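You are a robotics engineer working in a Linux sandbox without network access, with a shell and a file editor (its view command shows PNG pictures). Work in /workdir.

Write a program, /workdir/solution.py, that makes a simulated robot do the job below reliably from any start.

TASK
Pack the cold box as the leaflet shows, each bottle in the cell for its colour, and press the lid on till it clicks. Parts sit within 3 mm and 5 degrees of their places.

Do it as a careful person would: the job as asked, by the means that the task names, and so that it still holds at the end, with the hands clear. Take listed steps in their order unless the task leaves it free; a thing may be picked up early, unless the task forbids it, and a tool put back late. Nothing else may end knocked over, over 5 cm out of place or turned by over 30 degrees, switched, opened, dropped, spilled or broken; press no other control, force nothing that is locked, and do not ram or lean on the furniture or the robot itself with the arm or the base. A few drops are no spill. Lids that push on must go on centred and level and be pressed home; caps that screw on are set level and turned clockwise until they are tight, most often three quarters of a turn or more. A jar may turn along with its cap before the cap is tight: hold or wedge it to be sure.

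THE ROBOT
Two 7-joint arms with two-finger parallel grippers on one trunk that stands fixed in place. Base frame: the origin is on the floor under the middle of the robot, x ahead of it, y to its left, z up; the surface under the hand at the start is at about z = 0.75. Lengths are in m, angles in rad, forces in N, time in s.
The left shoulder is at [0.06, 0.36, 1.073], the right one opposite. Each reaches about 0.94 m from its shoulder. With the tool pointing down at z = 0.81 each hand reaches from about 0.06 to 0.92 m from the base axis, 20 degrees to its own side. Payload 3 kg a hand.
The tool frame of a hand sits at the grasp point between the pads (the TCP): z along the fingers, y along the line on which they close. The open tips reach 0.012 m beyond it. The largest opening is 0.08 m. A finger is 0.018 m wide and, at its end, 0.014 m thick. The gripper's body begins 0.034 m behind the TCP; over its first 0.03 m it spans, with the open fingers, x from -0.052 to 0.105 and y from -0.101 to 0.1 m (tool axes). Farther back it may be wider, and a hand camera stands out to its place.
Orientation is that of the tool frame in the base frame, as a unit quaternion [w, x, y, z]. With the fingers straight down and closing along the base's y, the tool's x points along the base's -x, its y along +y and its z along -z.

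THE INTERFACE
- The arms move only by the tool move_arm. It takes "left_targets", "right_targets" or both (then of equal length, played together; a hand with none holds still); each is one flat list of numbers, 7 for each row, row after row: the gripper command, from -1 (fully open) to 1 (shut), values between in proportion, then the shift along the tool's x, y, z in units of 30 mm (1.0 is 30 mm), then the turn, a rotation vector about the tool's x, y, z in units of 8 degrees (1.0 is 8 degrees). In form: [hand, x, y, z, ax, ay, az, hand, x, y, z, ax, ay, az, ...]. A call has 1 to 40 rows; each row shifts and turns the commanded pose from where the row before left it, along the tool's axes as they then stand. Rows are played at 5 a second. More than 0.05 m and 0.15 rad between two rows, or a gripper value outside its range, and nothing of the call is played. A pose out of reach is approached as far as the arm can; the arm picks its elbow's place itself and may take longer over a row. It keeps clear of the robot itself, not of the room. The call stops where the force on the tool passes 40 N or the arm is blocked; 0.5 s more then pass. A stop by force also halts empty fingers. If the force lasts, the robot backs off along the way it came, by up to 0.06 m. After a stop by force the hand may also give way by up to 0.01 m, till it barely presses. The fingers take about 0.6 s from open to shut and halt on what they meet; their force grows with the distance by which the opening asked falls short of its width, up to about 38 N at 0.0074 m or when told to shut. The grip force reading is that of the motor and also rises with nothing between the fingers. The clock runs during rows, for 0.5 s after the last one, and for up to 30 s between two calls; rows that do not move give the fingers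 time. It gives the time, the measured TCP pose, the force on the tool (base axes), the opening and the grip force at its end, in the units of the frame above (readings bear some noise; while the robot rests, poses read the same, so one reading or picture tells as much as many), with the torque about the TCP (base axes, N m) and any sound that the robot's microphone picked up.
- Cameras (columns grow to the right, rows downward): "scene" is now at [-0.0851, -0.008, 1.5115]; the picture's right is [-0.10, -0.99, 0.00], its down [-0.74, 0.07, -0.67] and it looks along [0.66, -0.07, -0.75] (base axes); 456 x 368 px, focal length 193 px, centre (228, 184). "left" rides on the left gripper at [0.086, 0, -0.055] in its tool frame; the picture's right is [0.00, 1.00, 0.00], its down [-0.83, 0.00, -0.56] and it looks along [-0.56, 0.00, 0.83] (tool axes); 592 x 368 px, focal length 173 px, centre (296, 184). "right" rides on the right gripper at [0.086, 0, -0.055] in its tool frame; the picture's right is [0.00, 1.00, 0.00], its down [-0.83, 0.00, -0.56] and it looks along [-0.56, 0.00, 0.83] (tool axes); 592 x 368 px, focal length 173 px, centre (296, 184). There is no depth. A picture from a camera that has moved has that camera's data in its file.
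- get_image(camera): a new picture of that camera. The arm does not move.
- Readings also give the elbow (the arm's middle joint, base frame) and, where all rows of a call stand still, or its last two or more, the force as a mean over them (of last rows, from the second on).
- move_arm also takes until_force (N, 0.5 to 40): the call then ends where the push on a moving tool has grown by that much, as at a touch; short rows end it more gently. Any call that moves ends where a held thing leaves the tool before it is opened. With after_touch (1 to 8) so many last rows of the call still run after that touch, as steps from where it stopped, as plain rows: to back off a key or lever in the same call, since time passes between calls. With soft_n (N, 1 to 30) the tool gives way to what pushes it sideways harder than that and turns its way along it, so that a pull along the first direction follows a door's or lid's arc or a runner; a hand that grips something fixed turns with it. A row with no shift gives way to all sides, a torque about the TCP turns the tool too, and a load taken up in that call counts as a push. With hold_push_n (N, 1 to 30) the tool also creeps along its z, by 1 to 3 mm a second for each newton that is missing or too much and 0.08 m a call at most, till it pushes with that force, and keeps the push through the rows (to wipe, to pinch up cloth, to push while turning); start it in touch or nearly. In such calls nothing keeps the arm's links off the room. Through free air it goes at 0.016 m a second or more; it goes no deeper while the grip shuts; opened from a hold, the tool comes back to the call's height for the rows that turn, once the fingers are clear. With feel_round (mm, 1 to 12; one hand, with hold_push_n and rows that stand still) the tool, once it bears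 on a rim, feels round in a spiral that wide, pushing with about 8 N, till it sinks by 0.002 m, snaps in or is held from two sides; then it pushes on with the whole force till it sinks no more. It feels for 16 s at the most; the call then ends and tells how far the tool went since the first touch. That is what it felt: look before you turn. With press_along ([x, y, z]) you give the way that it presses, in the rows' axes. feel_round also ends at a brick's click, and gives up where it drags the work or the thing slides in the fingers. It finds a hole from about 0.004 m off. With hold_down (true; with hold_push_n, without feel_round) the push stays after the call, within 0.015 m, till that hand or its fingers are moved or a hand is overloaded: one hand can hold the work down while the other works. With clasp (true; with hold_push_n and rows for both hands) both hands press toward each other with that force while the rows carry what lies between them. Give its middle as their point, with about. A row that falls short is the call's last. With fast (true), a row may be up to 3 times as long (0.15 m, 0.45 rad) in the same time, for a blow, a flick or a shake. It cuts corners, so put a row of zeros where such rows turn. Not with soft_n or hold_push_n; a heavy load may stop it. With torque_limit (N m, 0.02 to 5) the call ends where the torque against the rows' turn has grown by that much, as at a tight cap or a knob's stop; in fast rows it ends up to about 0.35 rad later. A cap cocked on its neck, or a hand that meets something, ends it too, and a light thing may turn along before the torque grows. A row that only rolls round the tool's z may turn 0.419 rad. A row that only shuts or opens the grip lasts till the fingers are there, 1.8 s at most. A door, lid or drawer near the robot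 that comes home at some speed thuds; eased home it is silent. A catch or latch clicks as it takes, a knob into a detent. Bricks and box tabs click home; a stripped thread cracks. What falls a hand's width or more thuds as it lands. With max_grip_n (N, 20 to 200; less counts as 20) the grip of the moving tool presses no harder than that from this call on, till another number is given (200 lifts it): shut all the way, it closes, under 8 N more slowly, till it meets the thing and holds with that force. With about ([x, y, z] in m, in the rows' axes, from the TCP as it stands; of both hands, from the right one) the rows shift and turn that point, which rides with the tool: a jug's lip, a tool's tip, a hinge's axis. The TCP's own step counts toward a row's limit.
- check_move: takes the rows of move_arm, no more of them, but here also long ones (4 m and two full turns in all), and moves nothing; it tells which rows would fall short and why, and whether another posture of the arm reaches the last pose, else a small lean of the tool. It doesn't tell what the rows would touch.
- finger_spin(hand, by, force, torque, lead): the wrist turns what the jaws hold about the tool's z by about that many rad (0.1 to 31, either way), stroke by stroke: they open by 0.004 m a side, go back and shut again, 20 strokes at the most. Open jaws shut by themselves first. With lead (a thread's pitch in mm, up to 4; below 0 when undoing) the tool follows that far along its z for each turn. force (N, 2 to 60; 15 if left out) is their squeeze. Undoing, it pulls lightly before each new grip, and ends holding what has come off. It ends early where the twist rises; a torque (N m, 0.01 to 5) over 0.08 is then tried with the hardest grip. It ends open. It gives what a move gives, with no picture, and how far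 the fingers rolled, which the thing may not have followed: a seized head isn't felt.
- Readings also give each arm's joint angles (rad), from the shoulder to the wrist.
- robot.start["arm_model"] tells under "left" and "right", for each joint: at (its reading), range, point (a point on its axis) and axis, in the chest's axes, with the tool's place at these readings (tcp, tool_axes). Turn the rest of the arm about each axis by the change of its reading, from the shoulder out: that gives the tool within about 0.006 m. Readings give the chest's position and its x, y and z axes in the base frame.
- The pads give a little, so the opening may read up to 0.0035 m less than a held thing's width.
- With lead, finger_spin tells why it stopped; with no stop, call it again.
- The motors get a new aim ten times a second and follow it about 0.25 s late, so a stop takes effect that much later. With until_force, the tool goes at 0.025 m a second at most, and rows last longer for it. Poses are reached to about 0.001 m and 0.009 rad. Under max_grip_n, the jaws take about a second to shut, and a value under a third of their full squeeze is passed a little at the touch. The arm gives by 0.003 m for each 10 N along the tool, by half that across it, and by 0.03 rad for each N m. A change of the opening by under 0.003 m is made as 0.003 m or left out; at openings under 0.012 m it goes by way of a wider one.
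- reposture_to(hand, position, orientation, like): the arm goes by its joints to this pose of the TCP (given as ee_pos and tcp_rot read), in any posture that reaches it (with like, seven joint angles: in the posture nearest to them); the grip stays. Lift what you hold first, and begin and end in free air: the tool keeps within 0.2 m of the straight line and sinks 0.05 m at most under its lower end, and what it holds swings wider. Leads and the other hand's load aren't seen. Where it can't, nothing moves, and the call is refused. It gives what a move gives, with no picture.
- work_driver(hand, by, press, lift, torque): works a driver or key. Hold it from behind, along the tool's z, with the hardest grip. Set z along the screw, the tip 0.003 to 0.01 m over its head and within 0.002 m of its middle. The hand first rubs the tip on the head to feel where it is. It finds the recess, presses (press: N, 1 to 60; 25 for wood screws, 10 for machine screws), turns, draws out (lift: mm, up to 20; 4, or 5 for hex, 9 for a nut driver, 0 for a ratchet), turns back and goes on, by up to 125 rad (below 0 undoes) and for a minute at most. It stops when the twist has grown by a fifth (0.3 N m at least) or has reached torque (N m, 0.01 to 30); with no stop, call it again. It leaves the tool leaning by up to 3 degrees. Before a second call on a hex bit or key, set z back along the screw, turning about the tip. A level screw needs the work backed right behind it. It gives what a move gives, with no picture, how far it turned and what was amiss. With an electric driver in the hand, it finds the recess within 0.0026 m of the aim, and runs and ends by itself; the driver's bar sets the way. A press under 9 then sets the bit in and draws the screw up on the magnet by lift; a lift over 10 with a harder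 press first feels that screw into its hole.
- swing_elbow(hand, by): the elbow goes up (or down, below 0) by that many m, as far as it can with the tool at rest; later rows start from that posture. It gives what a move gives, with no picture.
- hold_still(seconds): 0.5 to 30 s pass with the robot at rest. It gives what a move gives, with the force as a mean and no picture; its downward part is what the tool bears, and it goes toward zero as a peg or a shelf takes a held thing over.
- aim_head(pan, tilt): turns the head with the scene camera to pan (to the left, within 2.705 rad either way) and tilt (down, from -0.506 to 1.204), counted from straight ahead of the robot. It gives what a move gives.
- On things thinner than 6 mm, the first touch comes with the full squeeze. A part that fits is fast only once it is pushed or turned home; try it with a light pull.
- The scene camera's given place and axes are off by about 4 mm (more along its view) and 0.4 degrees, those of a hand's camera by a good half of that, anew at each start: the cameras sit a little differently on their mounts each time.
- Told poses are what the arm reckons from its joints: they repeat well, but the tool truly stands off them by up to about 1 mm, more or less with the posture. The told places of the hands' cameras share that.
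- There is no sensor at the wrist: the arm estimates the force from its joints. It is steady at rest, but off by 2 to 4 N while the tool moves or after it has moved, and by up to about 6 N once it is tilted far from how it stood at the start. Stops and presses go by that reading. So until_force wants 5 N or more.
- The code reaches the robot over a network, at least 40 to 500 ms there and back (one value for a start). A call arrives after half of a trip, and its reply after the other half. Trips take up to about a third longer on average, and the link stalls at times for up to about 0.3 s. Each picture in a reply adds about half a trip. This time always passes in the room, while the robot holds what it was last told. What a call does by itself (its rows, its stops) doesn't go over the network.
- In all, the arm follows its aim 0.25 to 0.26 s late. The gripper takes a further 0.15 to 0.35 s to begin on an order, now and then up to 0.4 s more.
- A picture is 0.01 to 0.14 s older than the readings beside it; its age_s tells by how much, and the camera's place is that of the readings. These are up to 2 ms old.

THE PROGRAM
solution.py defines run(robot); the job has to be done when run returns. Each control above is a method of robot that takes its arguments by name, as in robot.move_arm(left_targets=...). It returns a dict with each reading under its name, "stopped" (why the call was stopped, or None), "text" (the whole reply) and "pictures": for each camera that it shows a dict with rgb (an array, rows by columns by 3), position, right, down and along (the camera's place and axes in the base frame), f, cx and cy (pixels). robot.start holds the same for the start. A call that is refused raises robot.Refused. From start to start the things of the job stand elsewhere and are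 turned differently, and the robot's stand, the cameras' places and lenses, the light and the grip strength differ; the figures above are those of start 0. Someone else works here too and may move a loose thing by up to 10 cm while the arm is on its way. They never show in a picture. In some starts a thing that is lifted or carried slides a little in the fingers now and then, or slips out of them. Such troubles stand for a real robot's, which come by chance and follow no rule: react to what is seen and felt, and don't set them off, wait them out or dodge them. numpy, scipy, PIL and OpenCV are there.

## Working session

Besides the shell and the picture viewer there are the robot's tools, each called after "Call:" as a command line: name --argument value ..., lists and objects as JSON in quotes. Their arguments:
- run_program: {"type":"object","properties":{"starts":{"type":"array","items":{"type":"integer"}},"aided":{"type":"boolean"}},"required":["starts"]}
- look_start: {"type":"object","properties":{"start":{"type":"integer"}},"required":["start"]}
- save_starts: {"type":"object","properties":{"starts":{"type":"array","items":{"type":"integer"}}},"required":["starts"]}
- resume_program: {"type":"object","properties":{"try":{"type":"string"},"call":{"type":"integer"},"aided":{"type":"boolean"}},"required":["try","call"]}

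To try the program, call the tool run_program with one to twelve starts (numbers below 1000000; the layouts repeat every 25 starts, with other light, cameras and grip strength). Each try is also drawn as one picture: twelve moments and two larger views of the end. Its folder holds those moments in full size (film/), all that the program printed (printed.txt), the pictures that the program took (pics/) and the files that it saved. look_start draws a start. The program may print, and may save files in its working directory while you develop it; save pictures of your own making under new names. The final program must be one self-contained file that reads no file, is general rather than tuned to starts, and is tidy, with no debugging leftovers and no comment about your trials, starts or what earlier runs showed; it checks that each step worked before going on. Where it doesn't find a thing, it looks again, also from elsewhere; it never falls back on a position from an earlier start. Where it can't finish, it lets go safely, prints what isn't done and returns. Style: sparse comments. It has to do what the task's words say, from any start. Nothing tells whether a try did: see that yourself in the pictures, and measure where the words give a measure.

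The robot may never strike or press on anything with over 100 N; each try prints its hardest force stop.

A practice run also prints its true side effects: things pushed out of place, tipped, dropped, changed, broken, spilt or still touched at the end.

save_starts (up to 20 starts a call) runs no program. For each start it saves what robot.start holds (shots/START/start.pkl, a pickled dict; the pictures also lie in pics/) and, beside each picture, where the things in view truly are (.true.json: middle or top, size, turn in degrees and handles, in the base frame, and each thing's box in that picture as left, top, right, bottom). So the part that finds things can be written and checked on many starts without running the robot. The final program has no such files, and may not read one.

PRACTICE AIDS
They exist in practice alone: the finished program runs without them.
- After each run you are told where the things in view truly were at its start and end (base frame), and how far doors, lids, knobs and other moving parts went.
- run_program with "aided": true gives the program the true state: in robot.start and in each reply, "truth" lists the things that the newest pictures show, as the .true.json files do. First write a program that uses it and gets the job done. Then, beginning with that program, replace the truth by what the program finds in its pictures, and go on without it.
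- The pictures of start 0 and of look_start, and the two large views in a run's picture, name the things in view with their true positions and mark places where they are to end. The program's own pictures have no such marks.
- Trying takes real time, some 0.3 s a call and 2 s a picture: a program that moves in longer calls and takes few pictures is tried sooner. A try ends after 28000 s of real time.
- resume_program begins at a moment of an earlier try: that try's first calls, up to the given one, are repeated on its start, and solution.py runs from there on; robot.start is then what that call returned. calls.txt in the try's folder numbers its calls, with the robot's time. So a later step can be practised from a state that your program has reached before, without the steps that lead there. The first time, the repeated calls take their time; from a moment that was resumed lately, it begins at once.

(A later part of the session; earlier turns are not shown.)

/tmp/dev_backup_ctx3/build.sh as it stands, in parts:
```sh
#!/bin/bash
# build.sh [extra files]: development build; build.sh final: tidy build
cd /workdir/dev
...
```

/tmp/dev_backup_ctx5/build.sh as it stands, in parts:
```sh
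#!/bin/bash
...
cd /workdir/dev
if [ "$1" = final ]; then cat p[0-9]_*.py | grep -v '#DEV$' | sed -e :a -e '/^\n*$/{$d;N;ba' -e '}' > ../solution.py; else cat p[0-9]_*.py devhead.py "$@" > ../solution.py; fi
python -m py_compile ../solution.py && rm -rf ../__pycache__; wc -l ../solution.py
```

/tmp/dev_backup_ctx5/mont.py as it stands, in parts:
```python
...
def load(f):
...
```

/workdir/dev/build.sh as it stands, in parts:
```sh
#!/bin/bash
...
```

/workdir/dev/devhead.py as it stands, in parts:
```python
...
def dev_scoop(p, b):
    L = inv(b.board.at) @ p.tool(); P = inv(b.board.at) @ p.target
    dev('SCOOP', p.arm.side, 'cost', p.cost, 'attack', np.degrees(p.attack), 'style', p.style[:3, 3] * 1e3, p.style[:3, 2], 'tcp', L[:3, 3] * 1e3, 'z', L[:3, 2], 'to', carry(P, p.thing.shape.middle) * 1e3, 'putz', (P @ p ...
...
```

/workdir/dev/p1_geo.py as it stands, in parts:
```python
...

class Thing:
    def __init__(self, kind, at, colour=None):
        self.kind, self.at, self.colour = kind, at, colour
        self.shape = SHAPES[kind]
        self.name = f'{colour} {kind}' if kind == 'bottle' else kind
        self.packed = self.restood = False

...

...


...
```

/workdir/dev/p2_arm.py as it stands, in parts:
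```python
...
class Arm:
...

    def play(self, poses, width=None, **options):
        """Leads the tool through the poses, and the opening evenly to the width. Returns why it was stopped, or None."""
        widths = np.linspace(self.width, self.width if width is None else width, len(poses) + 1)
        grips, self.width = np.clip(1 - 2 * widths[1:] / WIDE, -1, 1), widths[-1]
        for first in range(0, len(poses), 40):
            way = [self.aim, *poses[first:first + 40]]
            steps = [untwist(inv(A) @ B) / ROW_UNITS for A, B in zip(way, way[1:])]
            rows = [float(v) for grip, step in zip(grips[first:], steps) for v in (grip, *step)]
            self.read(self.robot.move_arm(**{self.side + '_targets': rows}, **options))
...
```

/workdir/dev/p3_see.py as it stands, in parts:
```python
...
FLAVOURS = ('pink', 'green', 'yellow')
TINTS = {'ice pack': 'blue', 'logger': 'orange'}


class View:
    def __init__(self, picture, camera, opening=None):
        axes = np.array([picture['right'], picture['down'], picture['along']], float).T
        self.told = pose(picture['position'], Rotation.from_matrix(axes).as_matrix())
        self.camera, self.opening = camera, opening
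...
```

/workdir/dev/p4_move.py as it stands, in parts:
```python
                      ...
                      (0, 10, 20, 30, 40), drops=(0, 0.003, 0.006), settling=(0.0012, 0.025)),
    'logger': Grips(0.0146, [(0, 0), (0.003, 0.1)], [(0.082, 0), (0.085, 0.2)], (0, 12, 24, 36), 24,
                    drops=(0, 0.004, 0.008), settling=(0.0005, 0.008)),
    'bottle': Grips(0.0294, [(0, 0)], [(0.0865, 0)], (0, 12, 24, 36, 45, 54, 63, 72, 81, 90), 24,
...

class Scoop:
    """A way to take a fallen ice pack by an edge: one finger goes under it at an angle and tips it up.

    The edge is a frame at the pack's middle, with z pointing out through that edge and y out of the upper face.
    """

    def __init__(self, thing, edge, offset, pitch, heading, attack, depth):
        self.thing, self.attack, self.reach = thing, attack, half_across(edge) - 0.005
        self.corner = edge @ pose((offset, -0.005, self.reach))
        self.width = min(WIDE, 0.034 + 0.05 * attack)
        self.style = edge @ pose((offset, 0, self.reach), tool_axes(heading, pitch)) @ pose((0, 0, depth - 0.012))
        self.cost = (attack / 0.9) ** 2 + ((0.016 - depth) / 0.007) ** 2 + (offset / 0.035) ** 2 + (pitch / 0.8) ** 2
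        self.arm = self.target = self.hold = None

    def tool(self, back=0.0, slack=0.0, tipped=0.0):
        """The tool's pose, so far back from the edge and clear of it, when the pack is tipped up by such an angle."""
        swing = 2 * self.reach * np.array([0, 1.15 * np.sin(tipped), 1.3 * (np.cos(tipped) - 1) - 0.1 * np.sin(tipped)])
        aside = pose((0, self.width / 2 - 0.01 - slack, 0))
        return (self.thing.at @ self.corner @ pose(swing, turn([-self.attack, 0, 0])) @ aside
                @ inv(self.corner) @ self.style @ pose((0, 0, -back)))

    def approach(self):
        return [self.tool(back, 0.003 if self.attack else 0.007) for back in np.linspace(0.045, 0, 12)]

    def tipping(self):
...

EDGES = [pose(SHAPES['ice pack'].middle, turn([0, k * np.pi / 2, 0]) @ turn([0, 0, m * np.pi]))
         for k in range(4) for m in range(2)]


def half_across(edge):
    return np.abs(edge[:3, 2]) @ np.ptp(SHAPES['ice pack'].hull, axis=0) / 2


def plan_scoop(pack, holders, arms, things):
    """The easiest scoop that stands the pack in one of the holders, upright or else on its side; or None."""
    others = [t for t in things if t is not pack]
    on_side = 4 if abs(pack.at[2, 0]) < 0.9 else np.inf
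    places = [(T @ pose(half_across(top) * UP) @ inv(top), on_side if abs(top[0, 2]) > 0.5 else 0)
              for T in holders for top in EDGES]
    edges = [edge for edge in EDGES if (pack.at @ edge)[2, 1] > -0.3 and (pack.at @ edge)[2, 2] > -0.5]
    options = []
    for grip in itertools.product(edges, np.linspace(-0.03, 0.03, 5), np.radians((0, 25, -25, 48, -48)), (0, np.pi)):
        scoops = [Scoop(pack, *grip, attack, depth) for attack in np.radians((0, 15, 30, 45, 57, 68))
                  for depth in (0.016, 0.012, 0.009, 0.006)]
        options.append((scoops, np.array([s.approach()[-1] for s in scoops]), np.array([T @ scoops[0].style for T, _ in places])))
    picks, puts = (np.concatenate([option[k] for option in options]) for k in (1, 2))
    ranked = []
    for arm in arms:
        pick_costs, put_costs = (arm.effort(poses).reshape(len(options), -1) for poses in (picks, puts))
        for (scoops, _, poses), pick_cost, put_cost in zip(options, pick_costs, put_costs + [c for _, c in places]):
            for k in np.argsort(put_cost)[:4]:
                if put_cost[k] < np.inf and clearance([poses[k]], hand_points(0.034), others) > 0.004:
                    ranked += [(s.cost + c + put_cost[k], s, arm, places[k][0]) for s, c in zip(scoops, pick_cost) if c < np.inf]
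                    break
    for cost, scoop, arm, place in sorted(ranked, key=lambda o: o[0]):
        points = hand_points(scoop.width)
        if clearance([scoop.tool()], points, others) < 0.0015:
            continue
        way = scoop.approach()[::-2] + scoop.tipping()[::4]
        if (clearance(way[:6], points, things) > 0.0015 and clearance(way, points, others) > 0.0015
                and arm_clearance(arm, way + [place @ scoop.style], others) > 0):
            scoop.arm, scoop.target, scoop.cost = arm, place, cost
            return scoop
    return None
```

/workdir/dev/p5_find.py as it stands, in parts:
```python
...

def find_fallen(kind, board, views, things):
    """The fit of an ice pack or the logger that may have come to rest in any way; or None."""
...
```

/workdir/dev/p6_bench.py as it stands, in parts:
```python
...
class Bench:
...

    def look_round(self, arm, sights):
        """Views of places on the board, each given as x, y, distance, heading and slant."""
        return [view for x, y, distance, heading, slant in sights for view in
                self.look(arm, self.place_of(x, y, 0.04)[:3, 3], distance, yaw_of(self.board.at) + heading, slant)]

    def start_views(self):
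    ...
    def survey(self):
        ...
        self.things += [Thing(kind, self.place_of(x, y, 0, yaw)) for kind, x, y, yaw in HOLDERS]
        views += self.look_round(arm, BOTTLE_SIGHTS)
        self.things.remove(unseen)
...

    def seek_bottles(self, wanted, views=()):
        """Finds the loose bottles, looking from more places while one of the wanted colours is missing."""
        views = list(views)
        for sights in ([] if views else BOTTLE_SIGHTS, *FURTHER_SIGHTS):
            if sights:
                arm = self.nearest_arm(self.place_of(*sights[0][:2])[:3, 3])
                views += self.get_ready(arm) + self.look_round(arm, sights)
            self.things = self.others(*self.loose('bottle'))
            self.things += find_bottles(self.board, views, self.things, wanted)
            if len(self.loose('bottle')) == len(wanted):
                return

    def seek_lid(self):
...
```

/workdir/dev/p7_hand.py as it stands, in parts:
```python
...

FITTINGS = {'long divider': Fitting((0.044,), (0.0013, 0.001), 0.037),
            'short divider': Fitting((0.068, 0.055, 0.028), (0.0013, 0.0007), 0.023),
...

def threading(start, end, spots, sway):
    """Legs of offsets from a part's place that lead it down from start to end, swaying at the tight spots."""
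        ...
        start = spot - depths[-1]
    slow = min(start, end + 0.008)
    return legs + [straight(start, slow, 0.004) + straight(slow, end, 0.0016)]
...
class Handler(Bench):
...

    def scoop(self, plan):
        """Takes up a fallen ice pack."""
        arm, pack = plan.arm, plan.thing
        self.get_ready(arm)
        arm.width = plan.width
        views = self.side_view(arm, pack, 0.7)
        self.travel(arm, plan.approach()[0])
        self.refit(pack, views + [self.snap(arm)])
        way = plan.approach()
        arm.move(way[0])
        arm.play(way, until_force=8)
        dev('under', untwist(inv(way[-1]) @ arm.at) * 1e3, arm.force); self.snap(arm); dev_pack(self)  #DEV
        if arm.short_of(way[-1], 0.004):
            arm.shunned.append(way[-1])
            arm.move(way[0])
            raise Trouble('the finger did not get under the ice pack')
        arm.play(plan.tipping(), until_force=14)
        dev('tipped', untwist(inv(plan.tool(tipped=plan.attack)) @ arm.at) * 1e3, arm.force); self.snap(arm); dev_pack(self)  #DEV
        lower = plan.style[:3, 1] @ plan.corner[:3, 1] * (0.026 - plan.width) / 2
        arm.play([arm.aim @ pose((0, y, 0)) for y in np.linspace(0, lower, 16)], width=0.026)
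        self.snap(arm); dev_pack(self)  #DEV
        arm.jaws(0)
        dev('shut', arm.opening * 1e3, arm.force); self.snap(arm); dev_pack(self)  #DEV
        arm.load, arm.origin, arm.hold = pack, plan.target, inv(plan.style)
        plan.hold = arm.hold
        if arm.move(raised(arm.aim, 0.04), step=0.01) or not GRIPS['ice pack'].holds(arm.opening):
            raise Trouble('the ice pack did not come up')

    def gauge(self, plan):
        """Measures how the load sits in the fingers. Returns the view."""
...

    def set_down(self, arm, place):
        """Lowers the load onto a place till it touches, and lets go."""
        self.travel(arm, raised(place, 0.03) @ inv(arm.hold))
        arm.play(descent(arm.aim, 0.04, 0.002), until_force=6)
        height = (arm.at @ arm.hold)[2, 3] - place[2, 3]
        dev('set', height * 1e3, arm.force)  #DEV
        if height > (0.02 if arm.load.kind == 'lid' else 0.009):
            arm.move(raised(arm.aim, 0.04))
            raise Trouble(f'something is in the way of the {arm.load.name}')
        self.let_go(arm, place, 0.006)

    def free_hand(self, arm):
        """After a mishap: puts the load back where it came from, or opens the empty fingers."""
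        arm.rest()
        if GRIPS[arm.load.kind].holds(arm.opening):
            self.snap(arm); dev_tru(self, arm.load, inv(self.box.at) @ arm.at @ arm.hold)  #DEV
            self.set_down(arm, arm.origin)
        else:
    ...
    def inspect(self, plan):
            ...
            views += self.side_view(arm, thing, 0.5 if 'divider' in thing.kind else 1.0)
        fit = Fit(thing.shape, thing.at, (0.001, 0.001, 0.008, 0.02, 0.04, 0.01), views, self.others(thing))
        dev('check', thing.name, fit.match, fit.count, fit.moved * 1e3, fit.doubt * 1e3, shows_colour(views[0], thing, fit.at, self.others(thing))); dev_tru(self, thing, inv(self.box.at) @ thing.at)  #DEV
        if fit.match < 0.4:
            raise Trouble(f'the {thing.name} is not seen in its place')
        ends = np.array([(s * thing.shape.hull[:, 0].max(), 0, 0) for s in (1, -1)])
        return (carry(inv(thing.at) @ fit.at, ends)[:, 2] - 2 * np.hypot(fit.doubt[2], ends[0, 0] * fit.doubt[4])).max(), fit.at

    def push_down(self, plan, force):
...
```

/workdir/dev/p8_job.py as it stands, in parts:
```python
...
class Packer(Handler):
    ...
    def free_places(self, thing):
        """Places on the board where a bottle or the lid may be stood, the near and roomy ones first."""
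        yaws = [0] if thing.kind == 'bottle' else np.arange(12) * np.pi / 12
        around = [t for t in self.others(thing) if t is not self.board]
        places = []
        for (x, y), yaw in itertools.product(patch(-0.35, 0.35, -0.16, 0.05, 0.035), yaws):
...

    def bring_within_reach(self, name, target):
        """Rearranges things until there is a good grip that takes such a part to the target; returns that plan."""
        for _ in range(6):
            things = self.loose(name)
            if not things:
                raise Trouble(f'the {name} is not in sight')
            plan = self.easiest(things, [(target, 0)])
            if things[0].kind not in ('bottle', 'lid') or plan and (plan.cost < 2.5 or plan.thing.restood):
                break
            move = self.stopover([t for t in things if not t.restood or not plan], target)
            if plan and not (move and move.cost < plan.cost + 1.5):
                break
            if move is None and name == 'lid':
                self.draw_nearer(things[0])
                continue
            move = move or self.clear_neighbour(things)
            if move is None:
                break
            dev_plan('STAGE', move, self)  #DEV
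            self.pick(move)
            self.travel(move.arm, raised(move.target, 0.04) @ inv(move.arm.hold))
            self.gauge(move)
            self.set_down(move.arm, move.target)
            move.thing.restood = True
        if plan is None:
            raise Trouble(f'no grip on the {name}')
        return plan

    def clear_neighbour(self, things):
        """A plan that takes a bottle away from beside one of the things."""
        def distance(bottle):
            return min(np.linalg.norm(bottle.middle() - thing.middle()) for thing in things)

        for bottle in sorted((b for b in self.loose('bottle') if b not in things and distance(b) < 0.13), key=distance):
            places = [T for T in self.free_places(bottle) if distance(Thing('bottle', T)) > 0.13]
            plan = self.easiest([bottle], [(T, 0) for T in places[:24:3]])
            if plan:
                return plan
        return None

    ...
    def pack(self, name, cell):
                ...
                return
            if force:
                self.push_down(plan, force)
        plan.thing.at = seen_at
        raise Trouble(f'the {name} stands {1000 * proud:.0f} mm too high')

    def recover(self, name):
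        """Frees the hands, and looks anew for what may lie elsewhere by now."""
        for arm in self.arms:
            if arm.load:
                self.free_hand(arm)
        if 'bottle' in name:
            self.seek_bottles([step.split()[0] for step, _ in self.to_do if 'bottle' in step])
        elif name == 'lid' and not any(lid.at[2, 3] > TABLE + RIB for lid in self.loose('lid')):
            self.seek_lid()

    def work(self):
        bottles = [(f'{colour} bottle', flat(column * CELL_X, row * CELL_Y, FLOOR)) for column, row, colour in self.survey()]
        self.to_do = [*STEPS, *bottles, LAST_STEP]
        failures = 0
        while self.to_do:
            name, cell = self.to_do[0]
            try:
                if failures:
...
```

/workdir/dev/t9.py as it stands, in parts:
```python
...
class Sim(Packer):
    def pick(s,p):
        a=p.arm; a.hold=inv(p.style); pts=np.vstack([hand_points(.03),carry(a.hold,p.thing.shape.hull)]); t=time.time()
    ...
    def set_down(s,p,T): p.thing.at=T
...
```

View /workdir/v/a.png

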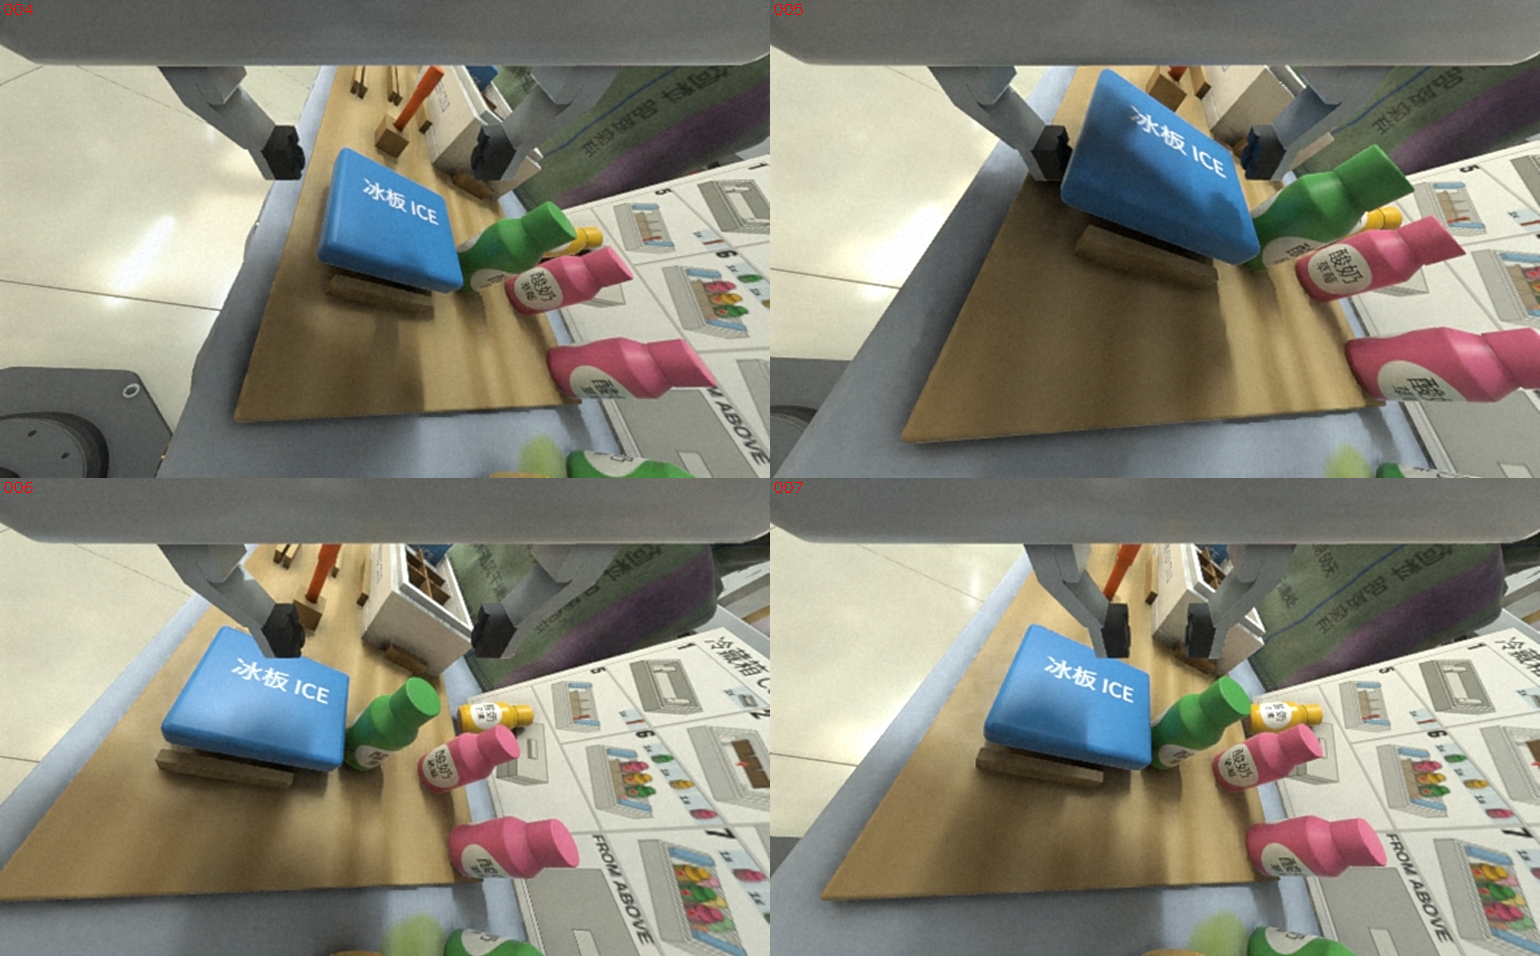

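```bash
cd /workdir/dev; cat > e10.py <<'E'

def _work(self):
    s=self.robot.start
    run='025_start33' if s['clock']<300 else '025_start36'
    restore(self,run,39)
    arm=self.arms[0]; arm.width=.034
    pack=self.loose('ice pack')[0]
    V=[View(_pk.load(open('/workdir/runs/%s/v%03d.pkl'%(run,k),'rb'))['picture'],arm.camera,.034) for k in (38,39)]
    pack.at=find_fallen('ice pack',self.board,V,self.others(pack)).at
    H=[self.place_of(x,y,0,yaw) for k,x,y,yaw in HOLDERS if k=='ice pack']
    plan=plan_scoop(pack,H,self.arms,self.things); dev_scoop(plan,self)
    arm=plan.arm; arm.width=plan.width
    self.travel(arm, plan.approach()[0])
    way = plan.approach()
    arm.move(way[0])
    arm.play(way, until_force=8)
    T0=arm.at
    for t in (0,.03,.06,.1,.15,.2,.3,.4,.5,.6,.7):
        arm.move(plan.tool(tipped=t),step=.003); self.snap(arm); dev(t,(arm.at[:3,3]-T0[:3,3])@self.board.at[:3,:3]*1e3); dev_pack(self)
Packer.work=_work
Packer.withdraw = lambda s, a: None
E
./build.sh e10.py
```

```text
2152 ../solution.py
```

Call:
resume_program --try "025_start33" --call 133 --aided true

```text
start 33: the program ran to its end; ended at 308 s after 26 calls; force stops 0; side effects: none; picture: runs/029_start33/film.png
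truly, at the start (base frame, m): long divider middle [0.672, 0.148, 0.787], turned -135.0 degrees; short divider middle [0.679, 0.233, 0.787], turned -135.0 degrees; short divider middle [0.587, 0.142, 0.787], turned -135.0 degrees; ice pack middle [0.469, -0.023, 0.802], turned -135.0 degrees; ice pack middle [0.412, -0.08, 0.802], turned -135.0 degrees; pink yoghurt bottle middle [0.524, -0.261, 0.805], turned 16.0 degrees; yellow yoghurt bottle middle [0.369, -0.252, 0.771], turned -46.0 degrees; green yoghurt bottle middle [0.495, -0.123, 0.805], turned 65.0 degrees; yellow yoghurt bottle middle [0.686, -0.197, 0.794], turned -31.0 degrees; green yoghurt bottle middle [0.46, -0.306, 0.796], turned -145.0 degrees; pink yoghurt bottle middle [0.552, -0.19, 0.805], turned 151.0 degrees; temperature logger middle [0.54, 0.033, 0.803], turned -135.0 degrees; cold box lid middle [0.904, 0.325, 0.795], turned 5.0 degrees; cold box leaflet middle [0.659, -0.374, 0.883], turned -135.0 degrees; packing board middle [0.695, 0.083, 0.767], turned -135.0 degrees; cold box middle [0.739, 0.039, 0.801], turned -135.0 degrees
truly, at the end (base frame, m): long divider middle [0.739, 0.041, 0.803], turned -135.0 degrees; short divider middle [0.756, 0.059, 0.803], turned 135.0 degrees; short divider middle [0.722, 0.023, 0.803], turned 135.0 degrees; ice pack middle [0.815, 0.117, 0.818], turned -135.0 degrees; ice pack middle [0.446, -0.064, 0.785], turned -78.0 degrees; pink yoghurt bottle middle [0.524, -0.261, 0.805], turned 16.0 degrees; yellow yoghurt bottle middle [0.369, -0.252, 0.771], turned -46.0 degrees; green yoghurt bottle middle [0.495, -0.123, 0.805], turned 65.0 degrees; yellow yoghurt bottle middle [0.686, -0.197, 0.794], turned -31.0 degrees; green yoghurt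 bottle middle [0.46, -0.306, 0.796], turned -145.0 degrees; pink yoghurt bottle middle [0.552, -0.19, 0.805], turned 151.0 degrees; temperature logger middle [0.54, 0.033, 0.803], turned -135.0 degrees; cold box lid middle [0.904, 0.325, 0.795], turned 5.0 degrees; packing board middle [0.695, 0.083, 0.767], turned -135.0 degrees; cold box middle [0.739, 0.04, 0.801], turned -135.0 degrees; cold box leaflet middle [0.659, -0.374, 0.883], turned -135.0 degrees
The box is packed and shut.
```

```bash
cd /workdir/dev; cut -c1-200 ../runs/029_start33/log.txt
```

```text
  0.0 #0 v-1 SCOOP right cost 2.79 attack 57 style [-47.0 0.0 28.0] [1.0 0.0 0.0] tcp [295.4 -161.6 42.8] z [0.0 0.5 -0.8] to [315.0 -147.0 43.0] putz [-0.0 1.0 -0.0]
285.3 #2 v-1 KEY right joints allow a turn about the tool's z of [1.222, -4.538]
290.4 #6 v-1 KEY taken 
290.4 #6 v0 0 [0.1 2.1 1.5]
290.4 #6 v0    pack [280.8 -142.9 26.4] tilt 90 z [16.0 36.0]
292.0 #8 v1 0.03 [0.1 1.8 4.2]
292.0 #8 v1    pack [280.1 -142.2 27.4] tilt 90 z [16.0 38.0]
293.5 #10 v2 0.06 [-0.3 2.5 7.5]
293.5 #10 v2    pack [280.1 -139.4 27.4] tilt 90 z [16.0 37.0]
295.1 #12 v3 0.1 [0.5 3.5 11.9]
295.1 #12 v3    pack [280.1 -138.0 26.4] tilt 90 z [16.0 36.0]
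296.6 #14 v4 0.15 [-0.4 4.2 16.8]
296.6 #14 v4    pack [280.1 -136.6 26.4] tilt 90 z [16.0 36.0]
298.2 #16 v5 0.2 [0.1 6.3 21.5]
298.2 #16 v5    pack [280.1 -135.2 26.4] tilt 90 z [16.0 36.0]
300.1 #18 v6 0.3 [0.1 9.3 31.8]
300.1 #18 v6    pack [280.1 -133.7 26.4] tilt 90 z [16.0 36.0]
302.1 #20 v7 0.4 [0.5 14.8 41.0]
302.1 #20 v7    pack [280.1 -133.7 26.4] tilt 90 z [16.0 36.0]
304.0 #22 v8 0.5 [0.1 20.2 50.1]
304.0 #22 v8    pack [280.1 -133.7 26.4] tilt 90 z [16.0 36.0]
306.0 #24 v9 0.6 [0.4 27.2 58.3]
306.0 #24 v9    pack [280.1 -133.7 26.4] tilt 90 z [16.0 36.0]
307.9 #26 v10 0.7 [0.6 35.0 66.5]
307.9 #26 v10    pack [280.1 -133.7 26.4] tilt 90 z [16.0 36.0]
307.9 #26 v10 DONE
```

```bash
cd /workdir/dev; python - <<'E'
s=open('p4_move.py').read()
a=s.index('class Scoop:'); b=s.index('EDGES = [')
s=s[:a]+'''class Scoop:
    """A way to take a fallen ice pack by an edge: pinched at an angle, it swings into line as it is lifted.

    The edge is a frame at the pack's middle, with z pointing out through that edge and y out of the upper face.
    """

    def __init__(self, thing, edge, offset, pitch, heading, attack, depth):
        self.thing, self.attack = thing, attack
        reach, pinch = half_across(edge) - 0.005, (0.015 + depth * np.sin(attack)) / np.cos(attack) + 0.005
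        self.width = min(WIDE, pinch + (0.006 if attack else 0.012))
        self.style = edge @ pose((offset, 0, reach), tool_axes(heading, pitch)) @ pose((0, 0, depth - 0.012))
        corner = edge @ pose((offset, -0.005, reach))
        self.bite = corner @ pose(axes=turn([-attack, 0, 0])) @ pose((0, pinch / 2 - 0.01, 0)) @ inv(corner) @ self.style
        self.cost = (attack / 0.9) ** 2 + ((0.016 - depth) / 0.007) ** 2 + (offset / 0.035) ** 2 + (pitch / 0.8) ** 2
        self.arm = self.target = self.hold = None

    def grasp(self):
        return self.thing.at @ self.bite

    def approach(self):
        return [self.grasp() @ pose((0, 0, -back)) for back in np.linspace(0.045, 0, 12)]


'''+s[b:]
s=s.replace("np.array([s.approach()[-1] for s in scoops])","np.array([s.grasp() for s in scoops])")
s=s.replace("[scoop.tool()]","[scoop.grasp()]")
s=s.replace("way = scoop.approach()[::-2] + scoop.tipping()[::4]","way = scoop.approach()[::-2] + [raised(scoop.grasp(), h) for h in (0.02, 0.05, 0.08)]")
open('p4_move.py','w').write(s)
s=open('devhead.py').read()
s=s.replace("p.tool()","p.grasp()")
open('devhead.py','w').write(s)
E
sed -i 's/p.tool()/p.grasp()/' t20.py; python t20.py
cat > e10.py <<'E'

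def _work(self):
    s=self.robot.start
    run='025_start33' if s['clock']<300 else '025_start36'
    restore(self,run,39)
    arm=self.arms[0]; arm.width=.034
    pack=self.loose('ice pack')[0]
    V=[View(_pk.load(open('/workdir/runs/%s/v%03d.pkl'%(run,k),'rb'))['picture'],arm.camera,.034) for k in (38,39)]
    pack.at=find_fallen('ice pack',self.board,V,self.others(pack)).at
    H=[self.place_of(x,y,0,yaw) for k,x,y,yaw in HOLDERS if k=='ice pack']
    plan=plan_scoop(pack,H,self.arms,self.things); dev_scoop(plan,self)
    arm=plan.arm; arm.width=plan.width
    self.travel(arm, plan.approach()[0])
    self.refit(pack,[self.snap(arm)])
    way = plan.approach()
    arm.move(way[0])
    arm.play(way, until_force=8)
    T0=arm.at; self.snap(arm); dev_pack(self)
    arm.width=0
    dev(arm.play([arm.aim]*4,max_grip_n=20))
    for t in (0,.004,.01,.02,.04,.06,.08,.1):
        arm.move(raised(T0,t),step=.003); self.snap(arm); dev(t,(arm.at[:3,3]-T0[:3,3])@self.board.at[:3,:3]*1e3,arm.opening*1e3,arm.force); dev_pack(self)
Packer.work=_work
Packer.withdraw = lambda s, a: None
E
./build.sh e10.py
```

```text
025_start33 3.231123924255371
   right cost 2.8 attack 57 style [-47.   0.  28.] [1. 0. 0.] tcp [ 295. -176.   34.] z [ 0.    0.54 -0.84] x [ 1.   -0.01 -0.  ] to [ 315. -147.   43.] [-0.  0. -1.] putz [-0.  1. -0.]
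025_start36 2.096806764602661
   right cost 1.7 attack 15 style [-44.   0.  13.] [1. 0. 0.] tcp [ 172. -189.   35.] z [-0.04  0.97 -0.26] x [-0.99 -0.01  0.14] to [ 315. -147.   43.] [-0.  0. -1.] putz [-0.  1. -0.]
2150 ../solution.py
```

Call:
resume_program --try "025_start33" --call 133 --aided true

```text
start 33: the program ran to its end; ended at 313 s after 23 calls; force stops 0; side effects: cold ice1 is still touched; picture: runs/030_start33/film.png
truly, at the start (base frame, m): long divider middle [0.672, 0.148, 0.787], turned -135.0 degrees; short divider middle [0.679, 0.233, 0.787], turned -135.0 degrees; short divider middle [0.587, 0.142, 0.787], turned -135.0 degrees; ice pack middle [0.469, -0.023, 0.802], turned -135.0 degrees; ice pack middle [0.412, -0.08, 0.802], turned -135.0 degrees; pink yoghurt bottle middle [0.524, -0.261, 0.805], turned 16.0 degrees; yellow yoghurt bottle middle [0.369, -0.252, 0.771], turned -46.0 degrees; green yoghurt bottle middle [0.495, -0.123, 0.805], turned 65.0 degrees; yellow yoghurt bottle middle [0.686, -0.197, 0.794], turned -31.0 degrees; green yoghurt bottle middle [0.46, -0.306, 0.796], turned -145.0 degrees; pink yoghurt bottle middle [0.552, -0.19, 0.805], turned 151.0 degrees; temperature logger middle [0.54, 0.033, 0.803], turned -135.0 degrees; cold box lid middle [0.904, 0.325, 0.795], turned 5.0 degrees; cold box leaflet middle [0.659, -0.374, 0.883], turned -135.0 degrees; packing board middle [0.695, 0.083, 0.767], turned -135.0 degrees; cold box middle [0.739, 0.039, 0.801], turned -135.0 degrees
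truly, at the end (base frame, m): long divider middle [0.739, 0.041, 0.803], turned -135.0 degrees; short divider middle [0.756, 0.059, 0.803], turned 135.0 degrees; short divider middle [0.722, 0.023, 0.803], turned 135.0 degrees; ice pack middle [0.815, 0.117, 0.818], turned -135.0 degrees; ice pack middle [0.436, -0.056, 0.847], turned -44.0 degrees; pink yoghurt bottle middle [0.524, -0.261, 0.805], turned 16.0 degrees; yellow yoghurt bottle middle [0.369, -0.252, 0.771], turned -46.0 degrees; green yoghurt bottle middle [0.495, -0.123, 0.805], turned 65.0 degrees; yellow yoghurt bottle middle [0.686, -0.197, 0.794], turned -31.0 degrees; green yoghurt bottle middle [0.46, -0.306, 0.796], turned -145.0 degrees; pink yoghurt bottle middle [0.552, -0.19, 0.805], turned 151.0 degrees; temperature logger middle [0.54, 0.033, 0.803], turned -135.0 degrees; cold box lid middle [0.904, 0.325, 0.795], turned 5.0 degrees; packing board middle [0.695, 0.083, 0.767], turned -135.0 degrees; cold box middle [0.739, 0.04, 0.801], turned -135.0 degrees; cold box leaflet middle [0.659, -0.374, 0.883], turned -135.0 degrees
The box is packed and shut.
```

```bash
cd /workdir/dev; cut -c1-200 ../runs/030_start33/log.txt
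```

```text
  0.0 #0 v-1 SCOOP right cost 2.79 attack 57 style [-47.0 0.0 28.0] [1.0 0.0 0.0] tcp [295.2 -175.7 33.7] z [0.0 0.5 -0.8] to [315.0 -147.0 43.0] putz [-0.0 1.0 -0.0]
284.3 #2 v-1 KEY right joints allow a turn about the tool's z of [1.222, -4.712]
284.3 #3 v-1 KEY taken 
284.3 #3 v0 refit ice pack [96.4] 135 [-1.6 0.1 0.1 -9.1 -6.0 -7.5] 88.5 89.2 1
288.9 #6 v1    pack [280.8 -145.8 26.4] tilt 90 z [16.0 36.0]
295.6 #7 v1 None
296.6 #9 v2 0 [-0.3 -0.4 2.7] 44.2 [1.1 -0.8 7.2]
296.6 #9 v2    pack [280.8 -144.3 27.4] tilt 90 z [15.0 39.0]
298.2 #11 v3 0.004 [-0.0 -0.3 4.8] 42.8 [0.8 -1.9 4.1]
298.2 #11 v3    pack [280.1 -143.6 28.4] tilt 90 z [15.0 42.0]
300.2 #13 v4 0.01 [-0.3 -0.1 9.7] 38.4 [0.0 -2.9 1.9]
300.2 #13 v4    pack [280.1 -140.8 31.4] tilt 90 z [13.0 48.0]
302.2 #15 v5 0.02 [-0.2 0.9 20.2] 31.5 [2.1 -2.0 2.2]
302.2 #15 v5    pack [280.1 -138.0 35.4] tilt 90 z [10.0 60.0]
304.8 #17 v6 0.04 [-0.0 0.6 38.8] 25.5 [3.2 -3.4 -0.6]
304.8 #17 v6    pack [280.1 -138.0 44.4] tilt 90 z [10.0 78.0]
307.3 #19 v7 0.06 [-0.3 0.9 58.3] 22.3 [1.3 -4.1 -2.7]
307.3 #19 v7    pack [280.1 -140.8 56.4] tilt 90 z [16.0 96.0]
309.8 #21 v8 0.08 [-0.0 1.2 79.4] 20.2 [1.0 -2.3 -2.9]
309.8 #21 v8    pack [280.8 -144.3 70.4] tilt 90 z [25.0 115.0]
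312.4 #23 v9 0.1 [-0.3 1.0 98.8] 20.2 [0.6 -2.0 -1.8]
312.4 #23 v9    pack [281.5 -146.5 88.4] tilt 92 z [41.0 135.0]
312.4 #23 v9 DONE
```

```bash
cd /workdir/dev; python - <<'E'
s=open('p4_move.py').read()
a=s.index('class Scoop:')
s=s[:a]+'''EDGES = [pose(SHAPES['ice pack'].middle, turn([0, k * np.pi / 2, 0]) @ turn([0, 0, m * np.pi]))
         for k in range(4) for m in range(2)]


def half_across(edge):
    return np.abs(edge[:3, 2]) @ np.ptp(SHAPES['ice pack'].hull, axis=0) / 2


class Scoop:
    """A way to take a fallen ice pack by an edge: pinched at an angle, it swings into line as it is lifted.

    The edge is a frame at the pack's middle, with z pointing out through that edge and y out of the upper face.
    """

    def __init__(self, thing, edge, offset, pitch, heading, attack, depth):
        reach, pinch = half_across(edge) - 0.005, (0.015 + depth * np.sin(attack)) / np.cos(attack) + 0.005
        corner, rolled = edge @ pose((offset, -0.005, reach)), 0.005 * attack
        in_line = edge @ pose((offset, 0, reach), tool_axes(heading, pitch)) @ pose((0, 0, depth - 0.012))
        self.bite = corner @ pose(axes=turn([-attack, 0, 0])) @ pose((0, pinch / 2 - 0.01, 0)) @ inv(corner) @ in_line
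        self.style, self.depth = shifted(in_line, rolled * edge[:3, 2]), max(0.001, depth - rolled)
        self.thing, self.attack, self.width = thing, attack, min(WIDE, pinch + (0.006 if attack else 0.012))
        self.cost = (attack / 0.9) ** 2 + 0.01 / self.depth + (offset / 0.035) ** 2 + (pitch / 0.8) ** 2
        self.arm = self.target = self.hold = None

    def grasp(self):
        return self.thing.at @ self.bite

    def approach(self):
        return [self.grasp() @ pose((0, 0, -back)) for back in np.linspace(0.045, 0, 12)]

    def is_free(self, things, others):
        points, way = hand_points(self.width), self.approach()[::-2]
        return (clearance(way[:1], points, others) > 0.0015 and clearance(way, points, things) > 0.001
                and clearance([raised(way[0], h) for h in (0.02, 0.05, 0.08)], points, others) > 0.0015)


def plan_scoop(pack, holders, arms, things):
    """The easiest scoop that stands the pack in one of the holders, upright or else on its side; or None."""
    others = [t for t in things if t is not pack]
    places = np.array([T @ pose(half_across(top) * UP) @ inv(top) for T in holders for top in EDGES])
    place_costs = np.where(np.abs(places[:, 2, 0]) < 0.5, 0, 3 if abs(pack.at[2, 0]) < 0.9 else np.inf)
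    edges = [edge for edge in EDGES if (pack.at @ edge)[2, 1] > -0.3 and (pack.at @ edge)[2, 2] > -0.5]
    scoops = []
    for grip in itertools.product(edges, np.linspace(-0.03, 0.03, 5), np.radians((0, 25, -25, 48, -48)), (0, np.pi)):
        for attack in np.radians((0, 15, 30, 45, 57, 68)):
            tried = (Scoop(pack, *grip, attack, depth) for depth in (0.02, 0.016, 0.012, 0.009, 0.007))
            scoops += itertools.islice((s for s in tried if s.is_free(things, others)), 1)
    options = []
    for arm in arms if scoops else []:
        for scoop, cost in zip(scoops, arm.effort(np.array([s.grasp() for s in scoops]))):
            options.append((scoop.cost + cost, scoop, arm))
    best, limit = None, np.inf
    for cost, scoop, arm in sorted(options, key=lambda o: o[0]):
        if cost < limit and arm_clearance(arm, scoop.approach()[::5] + [raised(scoop.grasp(), 0.08)], others) > 0:
            puts = places @ scoop.style
            lever = np.linalg.norm((puts[:, :3, 3] - places[:, :3] @ (*pack.shape.middle, 1))[:, :2], axis=1)
            for total, place, put in zip(cost + place_costs + arm.effort(puts) + 0.3 * lever / scoop.depth, places, puts):
                if (total < limit and clearance([put], hand_points(0.034), others) > 0.004
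                        and arm_clearance(arm, [put, raised(put, 0.05)], others) > 0):
                    best, limit, scoop.arm, scoop.target = scoop, total, arm, place
    return best

'''
open('p4_move.py','w').write(s)

s=open('p5_find.py').read()
a=s.index('def find_fallen')
s=s[:a]+'''def find_fallen(thing, board, views, things):
    """The fit of an ice pack, a bottle or the logger that may have come to rest in any way; or None."""
    shape, masks = thing.shape, []
    for view in views:
        maps = view.colours()
        masks.append(2 * cv2.morphologyEx(maps[thing.colour], cv2.MORPH_CLOSE, np.ones((3, 3))) - view.usable)
        if thing.kind == 'bottle':
            masks[-1] += 0.7 * maps['white']
        for twin in (t for t in things if t.name == thing.name):
            pixels, seen = in_sight(view, carry(twin.at, shape.hull), [t for t in things if t is not twin])
            if seen.any():
                cv2.fillConvexPoly(masks[-1], cv2.convexHull(pixels[seen].round().astype(np.int32)), 0)
    plane, heights = Plane(board.at, -0.6, 0.7, -0.27, 0.25, 0.006), np.arange(0, 0.15, 0.006)
    points = np.stack([plane.points(z) for z in heights])
    votes = np.array([View.sample(mask, view.project(points)) for view, mask in zip(views, masks)])
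    likely = np.maximum(votes, 0).sum(0) > 1.2
    votes = votes[:, likely] * [in_sight(view, points[likely], things)[1] for view in views]
    volume = np.zeros(likely.shape)
    volume[likely] = np.maximum(0, votes.sum(0) / (np.abs(votes).sum(0) + 0.7)) ** 3
    volume = gaussian_filter(volume, 3, mode='constant')
    if not volume.any():
        return None
    T = silhouette_search(shape, points.reshape(-1, 3)[volume.argmax()], views, masks, things)
    quarters = (0, 2) if isinstance(shape, Round) else (0, 1)
    guesses = [T @ pose(shape.middle, turn([0, k * np.pi / 2, 0])) @ pose(-shape.middle) for k in quarters]
    fit = best_fit(shape, guesses, (0.004, 0.004, 0.005, 0.08, 0.08, 0.06), views, things)
    fit = Fit(shape, fit.at, (0.002, 0.002, 0.002, 0.03, 0.03, 0.03), views, things)
    if isinstance(shape, Round):
        fit.at = levelled(fit.at)
    elif fit.at[2, 2] < 0:
        fit.at = fit.at @ EDGES[4] @ inv(EDGES[0])
    return fit

'''
open('p5_find.py','w').write(s)

s=open('p3_see.py').read()
s=s.replace("TINTS = {'ice pack': 'blue', 'logger': 'orange'}\n","")
open('p3_see.py','w').write(s)
s=open('p1_geo.py').read()
s=s.replace('''

class Thing:
    def __init__(self, kind, at, colour=None):
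        self.kind, self.at, self.colour = kind, at, colour
''','''TINTS = {'ice pack': 'blue', 'logger': 'orange'}


class Thing:
    def __init__(self, kind, at, colour=None):
        self.kind, self.at, self.colour = kind, at, TINTS.get(kind, colour)
''')
open('p1_geo.py','w').write(s)
s=open('p2_arm.py').read()
s=s.replace('''    def play(self, poses, width=None, **options):
        """Leads the tool through the poses, and the opening evenly to the width. Returns why it was stopped, or None."""
        widths = np.linspace(self.width, self.width if width is None else width, len(poses) + 1)
        grips, self.width = np.clip(1 - 2 * widths[1:] / WIDE, -1, 1), widths[-1]
''','''    def play(self, poses, **options):
        """Leads the tool through the poses. Returns why it was stopped, or None."""
        grip = float(np.clip(1 - 2 * self.width / WIDE, -1, 1))
''').replace("rows = [float(v) for grip, step in zip(grips[first:], steps) for v in (grip, *step)]","rows = [float(v) for step in steps for v in (grip, *step)]")
open('p2_arm.py','w').write(s)

s=open('p6_bench.py').read()
s=s.replace('''            if len(self.loose('bottle')) == len(wanted):
                return
''','''            missing = list(wanted)
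            for bottle in self.loose('bottle'):
                missing.remove(bottle.colour)
            if all([self.pick_out(Thing('bottle', None, colour), views) for colour in missing]):
                return

    def pick_out(self, thing, views):
        """Adds a missing thing to those that are known, if the views show it."""
        fit = find_fallen(thing, self.board, views, self.things)
        if fit: dev('fallen', thing.name, fit.match, fit.count, carry(inv(self.board.at) @ fit.at, thing.shape.middle) * 1e3, (inv(self.board.at) @ fit.at)[:3, 2]); dev_pack(self, thing.kind.split()[-1])  #DEV
        if fit is None or fit.match < 0.7 or fit.count < 60:
            return False
        thing.at = fit.at
        self.things.append(thing)
        return True

    def seek_fallen(self, kind, count, views):
        """Finds the loose ice packs or the logger, looking from more places while one is missing."""
        views = list(views)
        for sights in ([], BOTTLE_SIGHTS, *FURTHER_SIGHTS):
            views += self.look_round(sights)
            for part in self.loose(kind):
                fit = Fit(part.shape, part.at, (0.002, 0.002, 0.001, 0.02, 0.02, 0.02), views, self.others(part))
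                dev('still', kind, fit.match, fit.count)  #DEV
                if fit.count > 40 and fit.match < 0.7:
                    self.things.remove(part)
            if all([self.pick_out(Thing(kind, None), views) for _ in range(count - len(self.loose(kind)))]):
                return
''')
s=s.replace('''    def look_round(self, arm, sights):
        """Views of places on the board, each given as x, y, distance, heading and slant."""
        return [view for x, y, distance, heading, slant in sights for view in
                self.look(arm, self.place_of(x, y, 0.04)[:3, 3], distance, yaw_of(self.board.at) + heading, slant)]
''','''    def look_round(self, sights, arm=None):
        """Views of places on the board, each given as x, y, distance, heading and slant."""
        views = []
        for x, y, distance, heading, slant in sights:
            point = self.place_of(x, y, 0.04)[:3, 3]
            arm = arm or self.nearest_arm(point)
            self.get_ready(arm)
            views += self.look(arm, point, distance, yaw_of(self.board.at) + heading, slant)
        return views
''')
s=s.replace("self.look_round(arm, BOTTLE_SIGHTS)","self.look_round(BOTTLE_SIGHTS, arm)")
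s=s.replace('''    def seek_bottles(self, wanted, views=()):''','''    def seek_bottles(self, wanted, views):''')
s=s.replace('''        for sights in ([] if views else BOTTLE_SIGHTS, *FURTHER_SIGHTS):
            if sights:
                arm = self.nearest_arm(self.place_of(*sights[0][:2])[:3, 3])
                views += self.get_ready(arm) + self.look_round(arm, sights)
''','''        for sights in ([], *FURTHER_SIGHTS):
            views += self.look_round(sights)
''')
s=s.replace('''            arm = self.nearest_arm(self.place_of(*sights[0][:2])[:3, 3])
            self.get_ready(arm)
            views = self.look_round(arm, sights)
''','''            views = self.look_round(sights)
''')
open('p6_bench.py','w').write(s)

s=open('p7_hand.py').read()
a=s.index('    def scoop(self, plan):'); b=s.index('    def gauge(self, plan):')
s=s[:a]+'''    def scoop(self, plan):
        """Takes up a fallen ice pack."""
        arm, pack = plan.arm, plan.thing
        self.get_ready(arm)
        arm.width = plan.width
        views = self.side_view(arm, pack, 0.7)
        self.travel(arm, plan.approach()[0])
        self.refit(pack, views + [self.snap(arm)])
        way = plan.approach()
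        arm.move(way[0])
        arm.play(way, until_force=8)
        dev('under', untwist(inv(way[-1]) @ arm.at) * 1e3, arm.force); self.snap(arm); dev_pack(self)  #DEV
        if arm.short_of(way[-1], 0.004):
            arm.shunned.append(way[-1])
            arm.move(way[0])
            raise Trouble('the fingers did not get round the edge of the ice pack')
        arm.jaws(0)
        dev('shut', arm.opening * 1e3, arm.force); self.snap(arm); dev_pack(self)  #DEV
        arm.load, arm.origin = pack, plan.target
        arm.hold = plan.hold = inv(plan.style)
        stopped = arm.move(raised(arm.aim, 0.03 + 0.06 * plan.attack), step=0.004)
        dev('up', arm.opening * 1e3, arm.force); self.snap(arm); dev_pack(self)  #DEV
        if stopped or not GRIPS['ice pack'].holds(arm.opening):
            raise Trouble('the ice pack did not come up')

'''+s[b:]
a=s.index('    def set_down(self'); b=s.index('    def free_hand(self')
s=s[:a]+'''    def set_down(self, arm, place):
        """Lowers the load onto a place or into a holder till it touches, and lets go."""
        kind, tool = arm.load.kind, place @ inv(arm.hold)
        spots = HOLDER_SIZE[kind][2:] if kind in HOLDER_SIZE else ()
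        self.travel(arm, raised(tool, 0.03))
        for sway in (0.0012, -0.0024, 0.004) if spots else (0,):
            for leg in threading(0.03, -0.008, spots, sway, gently=0.016):
                if arm.play([shifted(tool, step) for step in leg], until_force=6):
                    break
            height = arm.at[2, 3] - tool[2, 3]
            dev('set', height * 1e3, arm.force)  #DEV
            if height < (0.02 if kind == 'lid' else 0.009):
                return self.let_go(arm, place, 0.006)
            arm.move(raised(tool, max(0.03, height + 0.01)))
        raise Trouble(f'something is in the way of the {arm.load.name}')

'''+s[b:]
s=s.replace("def threading(start, end, spots, sway):","def threading(start, end, spots, sway, gently=0.008):").replace("slow = min(start, end + 0.008)","slow = min(start, end + gently)")
s=s.replace("Fitting((0.044,), (0.0013, 0.001), 0.037)","Fitting((0.044, 0.0385), (0.0013, 0.0012), 0.037)")
s=s.replace('''        fit = Fit(thing.shape, thing.at, (0.001, 0.001, 0.008, 0.02, 0.04, 0.01), views, self.others(thing))
''','''        fit = Fit(thing.shape, thing.at, (0.001, 0.001, 0.008, 0.02, 0.04, 0.01), views, self.others(thing))
        if 'divider' in thing.kind and fit.match < 0.8:
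            hung = [thing.at @ pose((0, 0, 0.022), turn([0, slope, 0])) for slope in (0, 0.28, -0.28)]
            other = best_fit(thing.shape, hung, (0.003, 0.002, 0.004, 0.04, 0.03, 0.015), views, self.others(thing))
            dev('hung', other.match, other.merit, fit.merit)  #DEV
            fit = other if clearly_better(other, fit) and other.match > fit.match else fit
''')
open('p7_hand.py','w').write(s)

s=open('p8_job.py').read()
s=s.replace('''        """Places on the board where a bottle or the lid may be stood, the near and roomy ones first."""
        yaws = [0] if thing.kind == 'bottle' else np.arange(12) * np.pi / 12
        around = [t for t in self.others(thing) if t is not self.board]
''','''        """Places on the board where the thing may be stood, the near and roomy ones first."""
        yaws = [0] if thing.kind == 'bottle' else np.arange(12) * np.pi / 12
        around = self.others(thing, self.board)
        if thing.kind in HOLDER_SIZE:
            holders = [self.place_of(x, y, 0, yaw) for kind, x, y, yaw in HOLDERS if kind == thing.kind]
            return [T for T in holders if gap(carry(T, thing.shape.hull), around) > 0.002]
''')
a=s.index('    def bring_within_reach'); b=s.index('    def clear_neighbour')
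s=s[:a]+'''    def bring_within_reach(self, name, target):
        """Rearranges things until there is a good grip that takes such a part to the target; returns that plan."""
        for _ in range(6):
            things = self.loose(name)
            if not things:
                raise Trouble(f'the {name} is not in sight')
            plan = self.easiest(things, [(target, 0)])
            if plan and (plan.cost < 2.5 or plan.thing.restood or name in HOLDER_SIZE and tilt_of(plan.thing.at) < 0.2):
                break
            move = self.stopover([t for t in things if not t.restood or not plan], target)
            if plan and not (move and move.cost < plan.cost + 1.5):
                break
            if move is None and name == 'lid':
                self.draw_nearer(things[0])
                continue
            if move is None and name == 'ice pack':
                scoops = (plan_scoop(pack, self.free_places(pack), self.arms, self.things) for pack in things)
                move = next(filter(None, scoops), None)
            move = move or self.clear_neighbour(things)
            if move is None:
                break
            self.restand(move)
        if plan is None:
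            raise Trouble(f'no grip on the {name}')
        return plan

    def restand(self, plan):
        if isinstance(plan, Scoop):
            dev_scoop(plan, self)  #DEV
            self.scoop(plan)
        else:
            dev_plan('STAGE', plan, self)  #DEV
            self.pick(plan)
        self.travel(plan.arm, raised(plan.target, 0.04) @ inv(plan.arm.hold))
        self.gauge(plan)
        self.set_down(plan.arm, plan.target)
        plan.thing.restood = True

'''+s[b:]
s=s.replace('''            if force:
                self.push_down(plan, force)
''','''            if not force or proud > 0.02:
                break
            self.push_down(plan, force)
''')
a=s.index('    def recover'); b=s.index('    def work')
s=s[:a]+'''    def recover(self, name):
        """Frees the hands, and looks anew for what may lie elsewhere by now."""
        x, y, _ = carry(inv(self.board.at), min(self.arms, key=lambda arm: arm.parked).at[:3, 3])
        for arm in self.arms:
            if arm.load:
                self.free_hand(arm)
        names = [step for step, _ in self.to_do]
        if name in TINTS or 'bottle' in name:
            x, y = np.clip((x, y), (-0.2, -0.15), (0.45, 0.1))
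            views = self.look_round([(x, y, 0.28, heading, 0.45) for heading in (0.7, 1.57, 2.5)] + BOTTLE_SIGHTS)
            for kind in TINTS:
                self.seek_fallen(kind, names.count(kind), views)
            self.seek_bottles([step.split()[0] for step in names if 'bottle' in step], views)
        elif name == 'lid' and not any(lid.at[2, 3] > TABLE + RIB for lid in self.loose('lid')):
            self.seek_lid()

'''+s[b:]
open('p8_job.py','w').write(s)
s=open('p4_move.py').read()
s=s.replace("""    'logger': Grips(0.0146, [(0, 0), (0.003, 0.1)], [(0.082, 0), (0.085, 0.2)], (0, 12, 24, 36), 24,
                    drops=(0, 0.004, 0.008), settling=(0.0005, 0.008)),""","""    'logger': Grips(0.0146, [(0, 0), (0.003, 0.1)], [(0.082, 0), (0.085, 0.2)], (0, 12, 24, 36, 50, 63, 76, 90), 24,
                    drops=(0, 0.004, 0.008), settling=(0.0005, 0.008), backs=(0.004, 0.007, 0.01)),""")
s=s.replace("for T in holders for top in EDGES])","for T in holders for top in EDGES]).reshape(-1, 4, 4)")
open('p4_move.py','w').write(s)
E
python t20.py
cat > e11.py <<'E'

def _work(self):
    s=self.robot.start
    run='025_start33' if s['clock']<300 else '025_start36'
    restore(self,run,37)
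    self.arms[0].width=.034
    self.to_do=[STEPS[4],STEPS[5]]+[(b.name,None) for b in self.loose('bottle')]
    for k in range(3):
        try:
            self.recover('ice pack'); self.pack(*STEPS[4]); break
        except Trouble as e: dev('TROUBLE',e)
Packer.work=_work
E
./build.sh e11.py
```

```text
2198 ../solution.pyTraceback (most recent call last):
  File "/workdir/dev/t20.py", line 11, in <module>
    pack.at=find_fallen('ice pack',b.board,V,b.others(pack)).at
            ~~~~~~~~~~~^^^^^^^^^^^^^^^^^^^^^^^^^^^^^^^^^^^^^
  File "/workdir/dev/p5_find.py", line 277, in find_fallen
    shape, masks = thing.shape, []
                   ^^^^^^^^^^^
AttributeError: 'str' object has no attribute 'shape'
```

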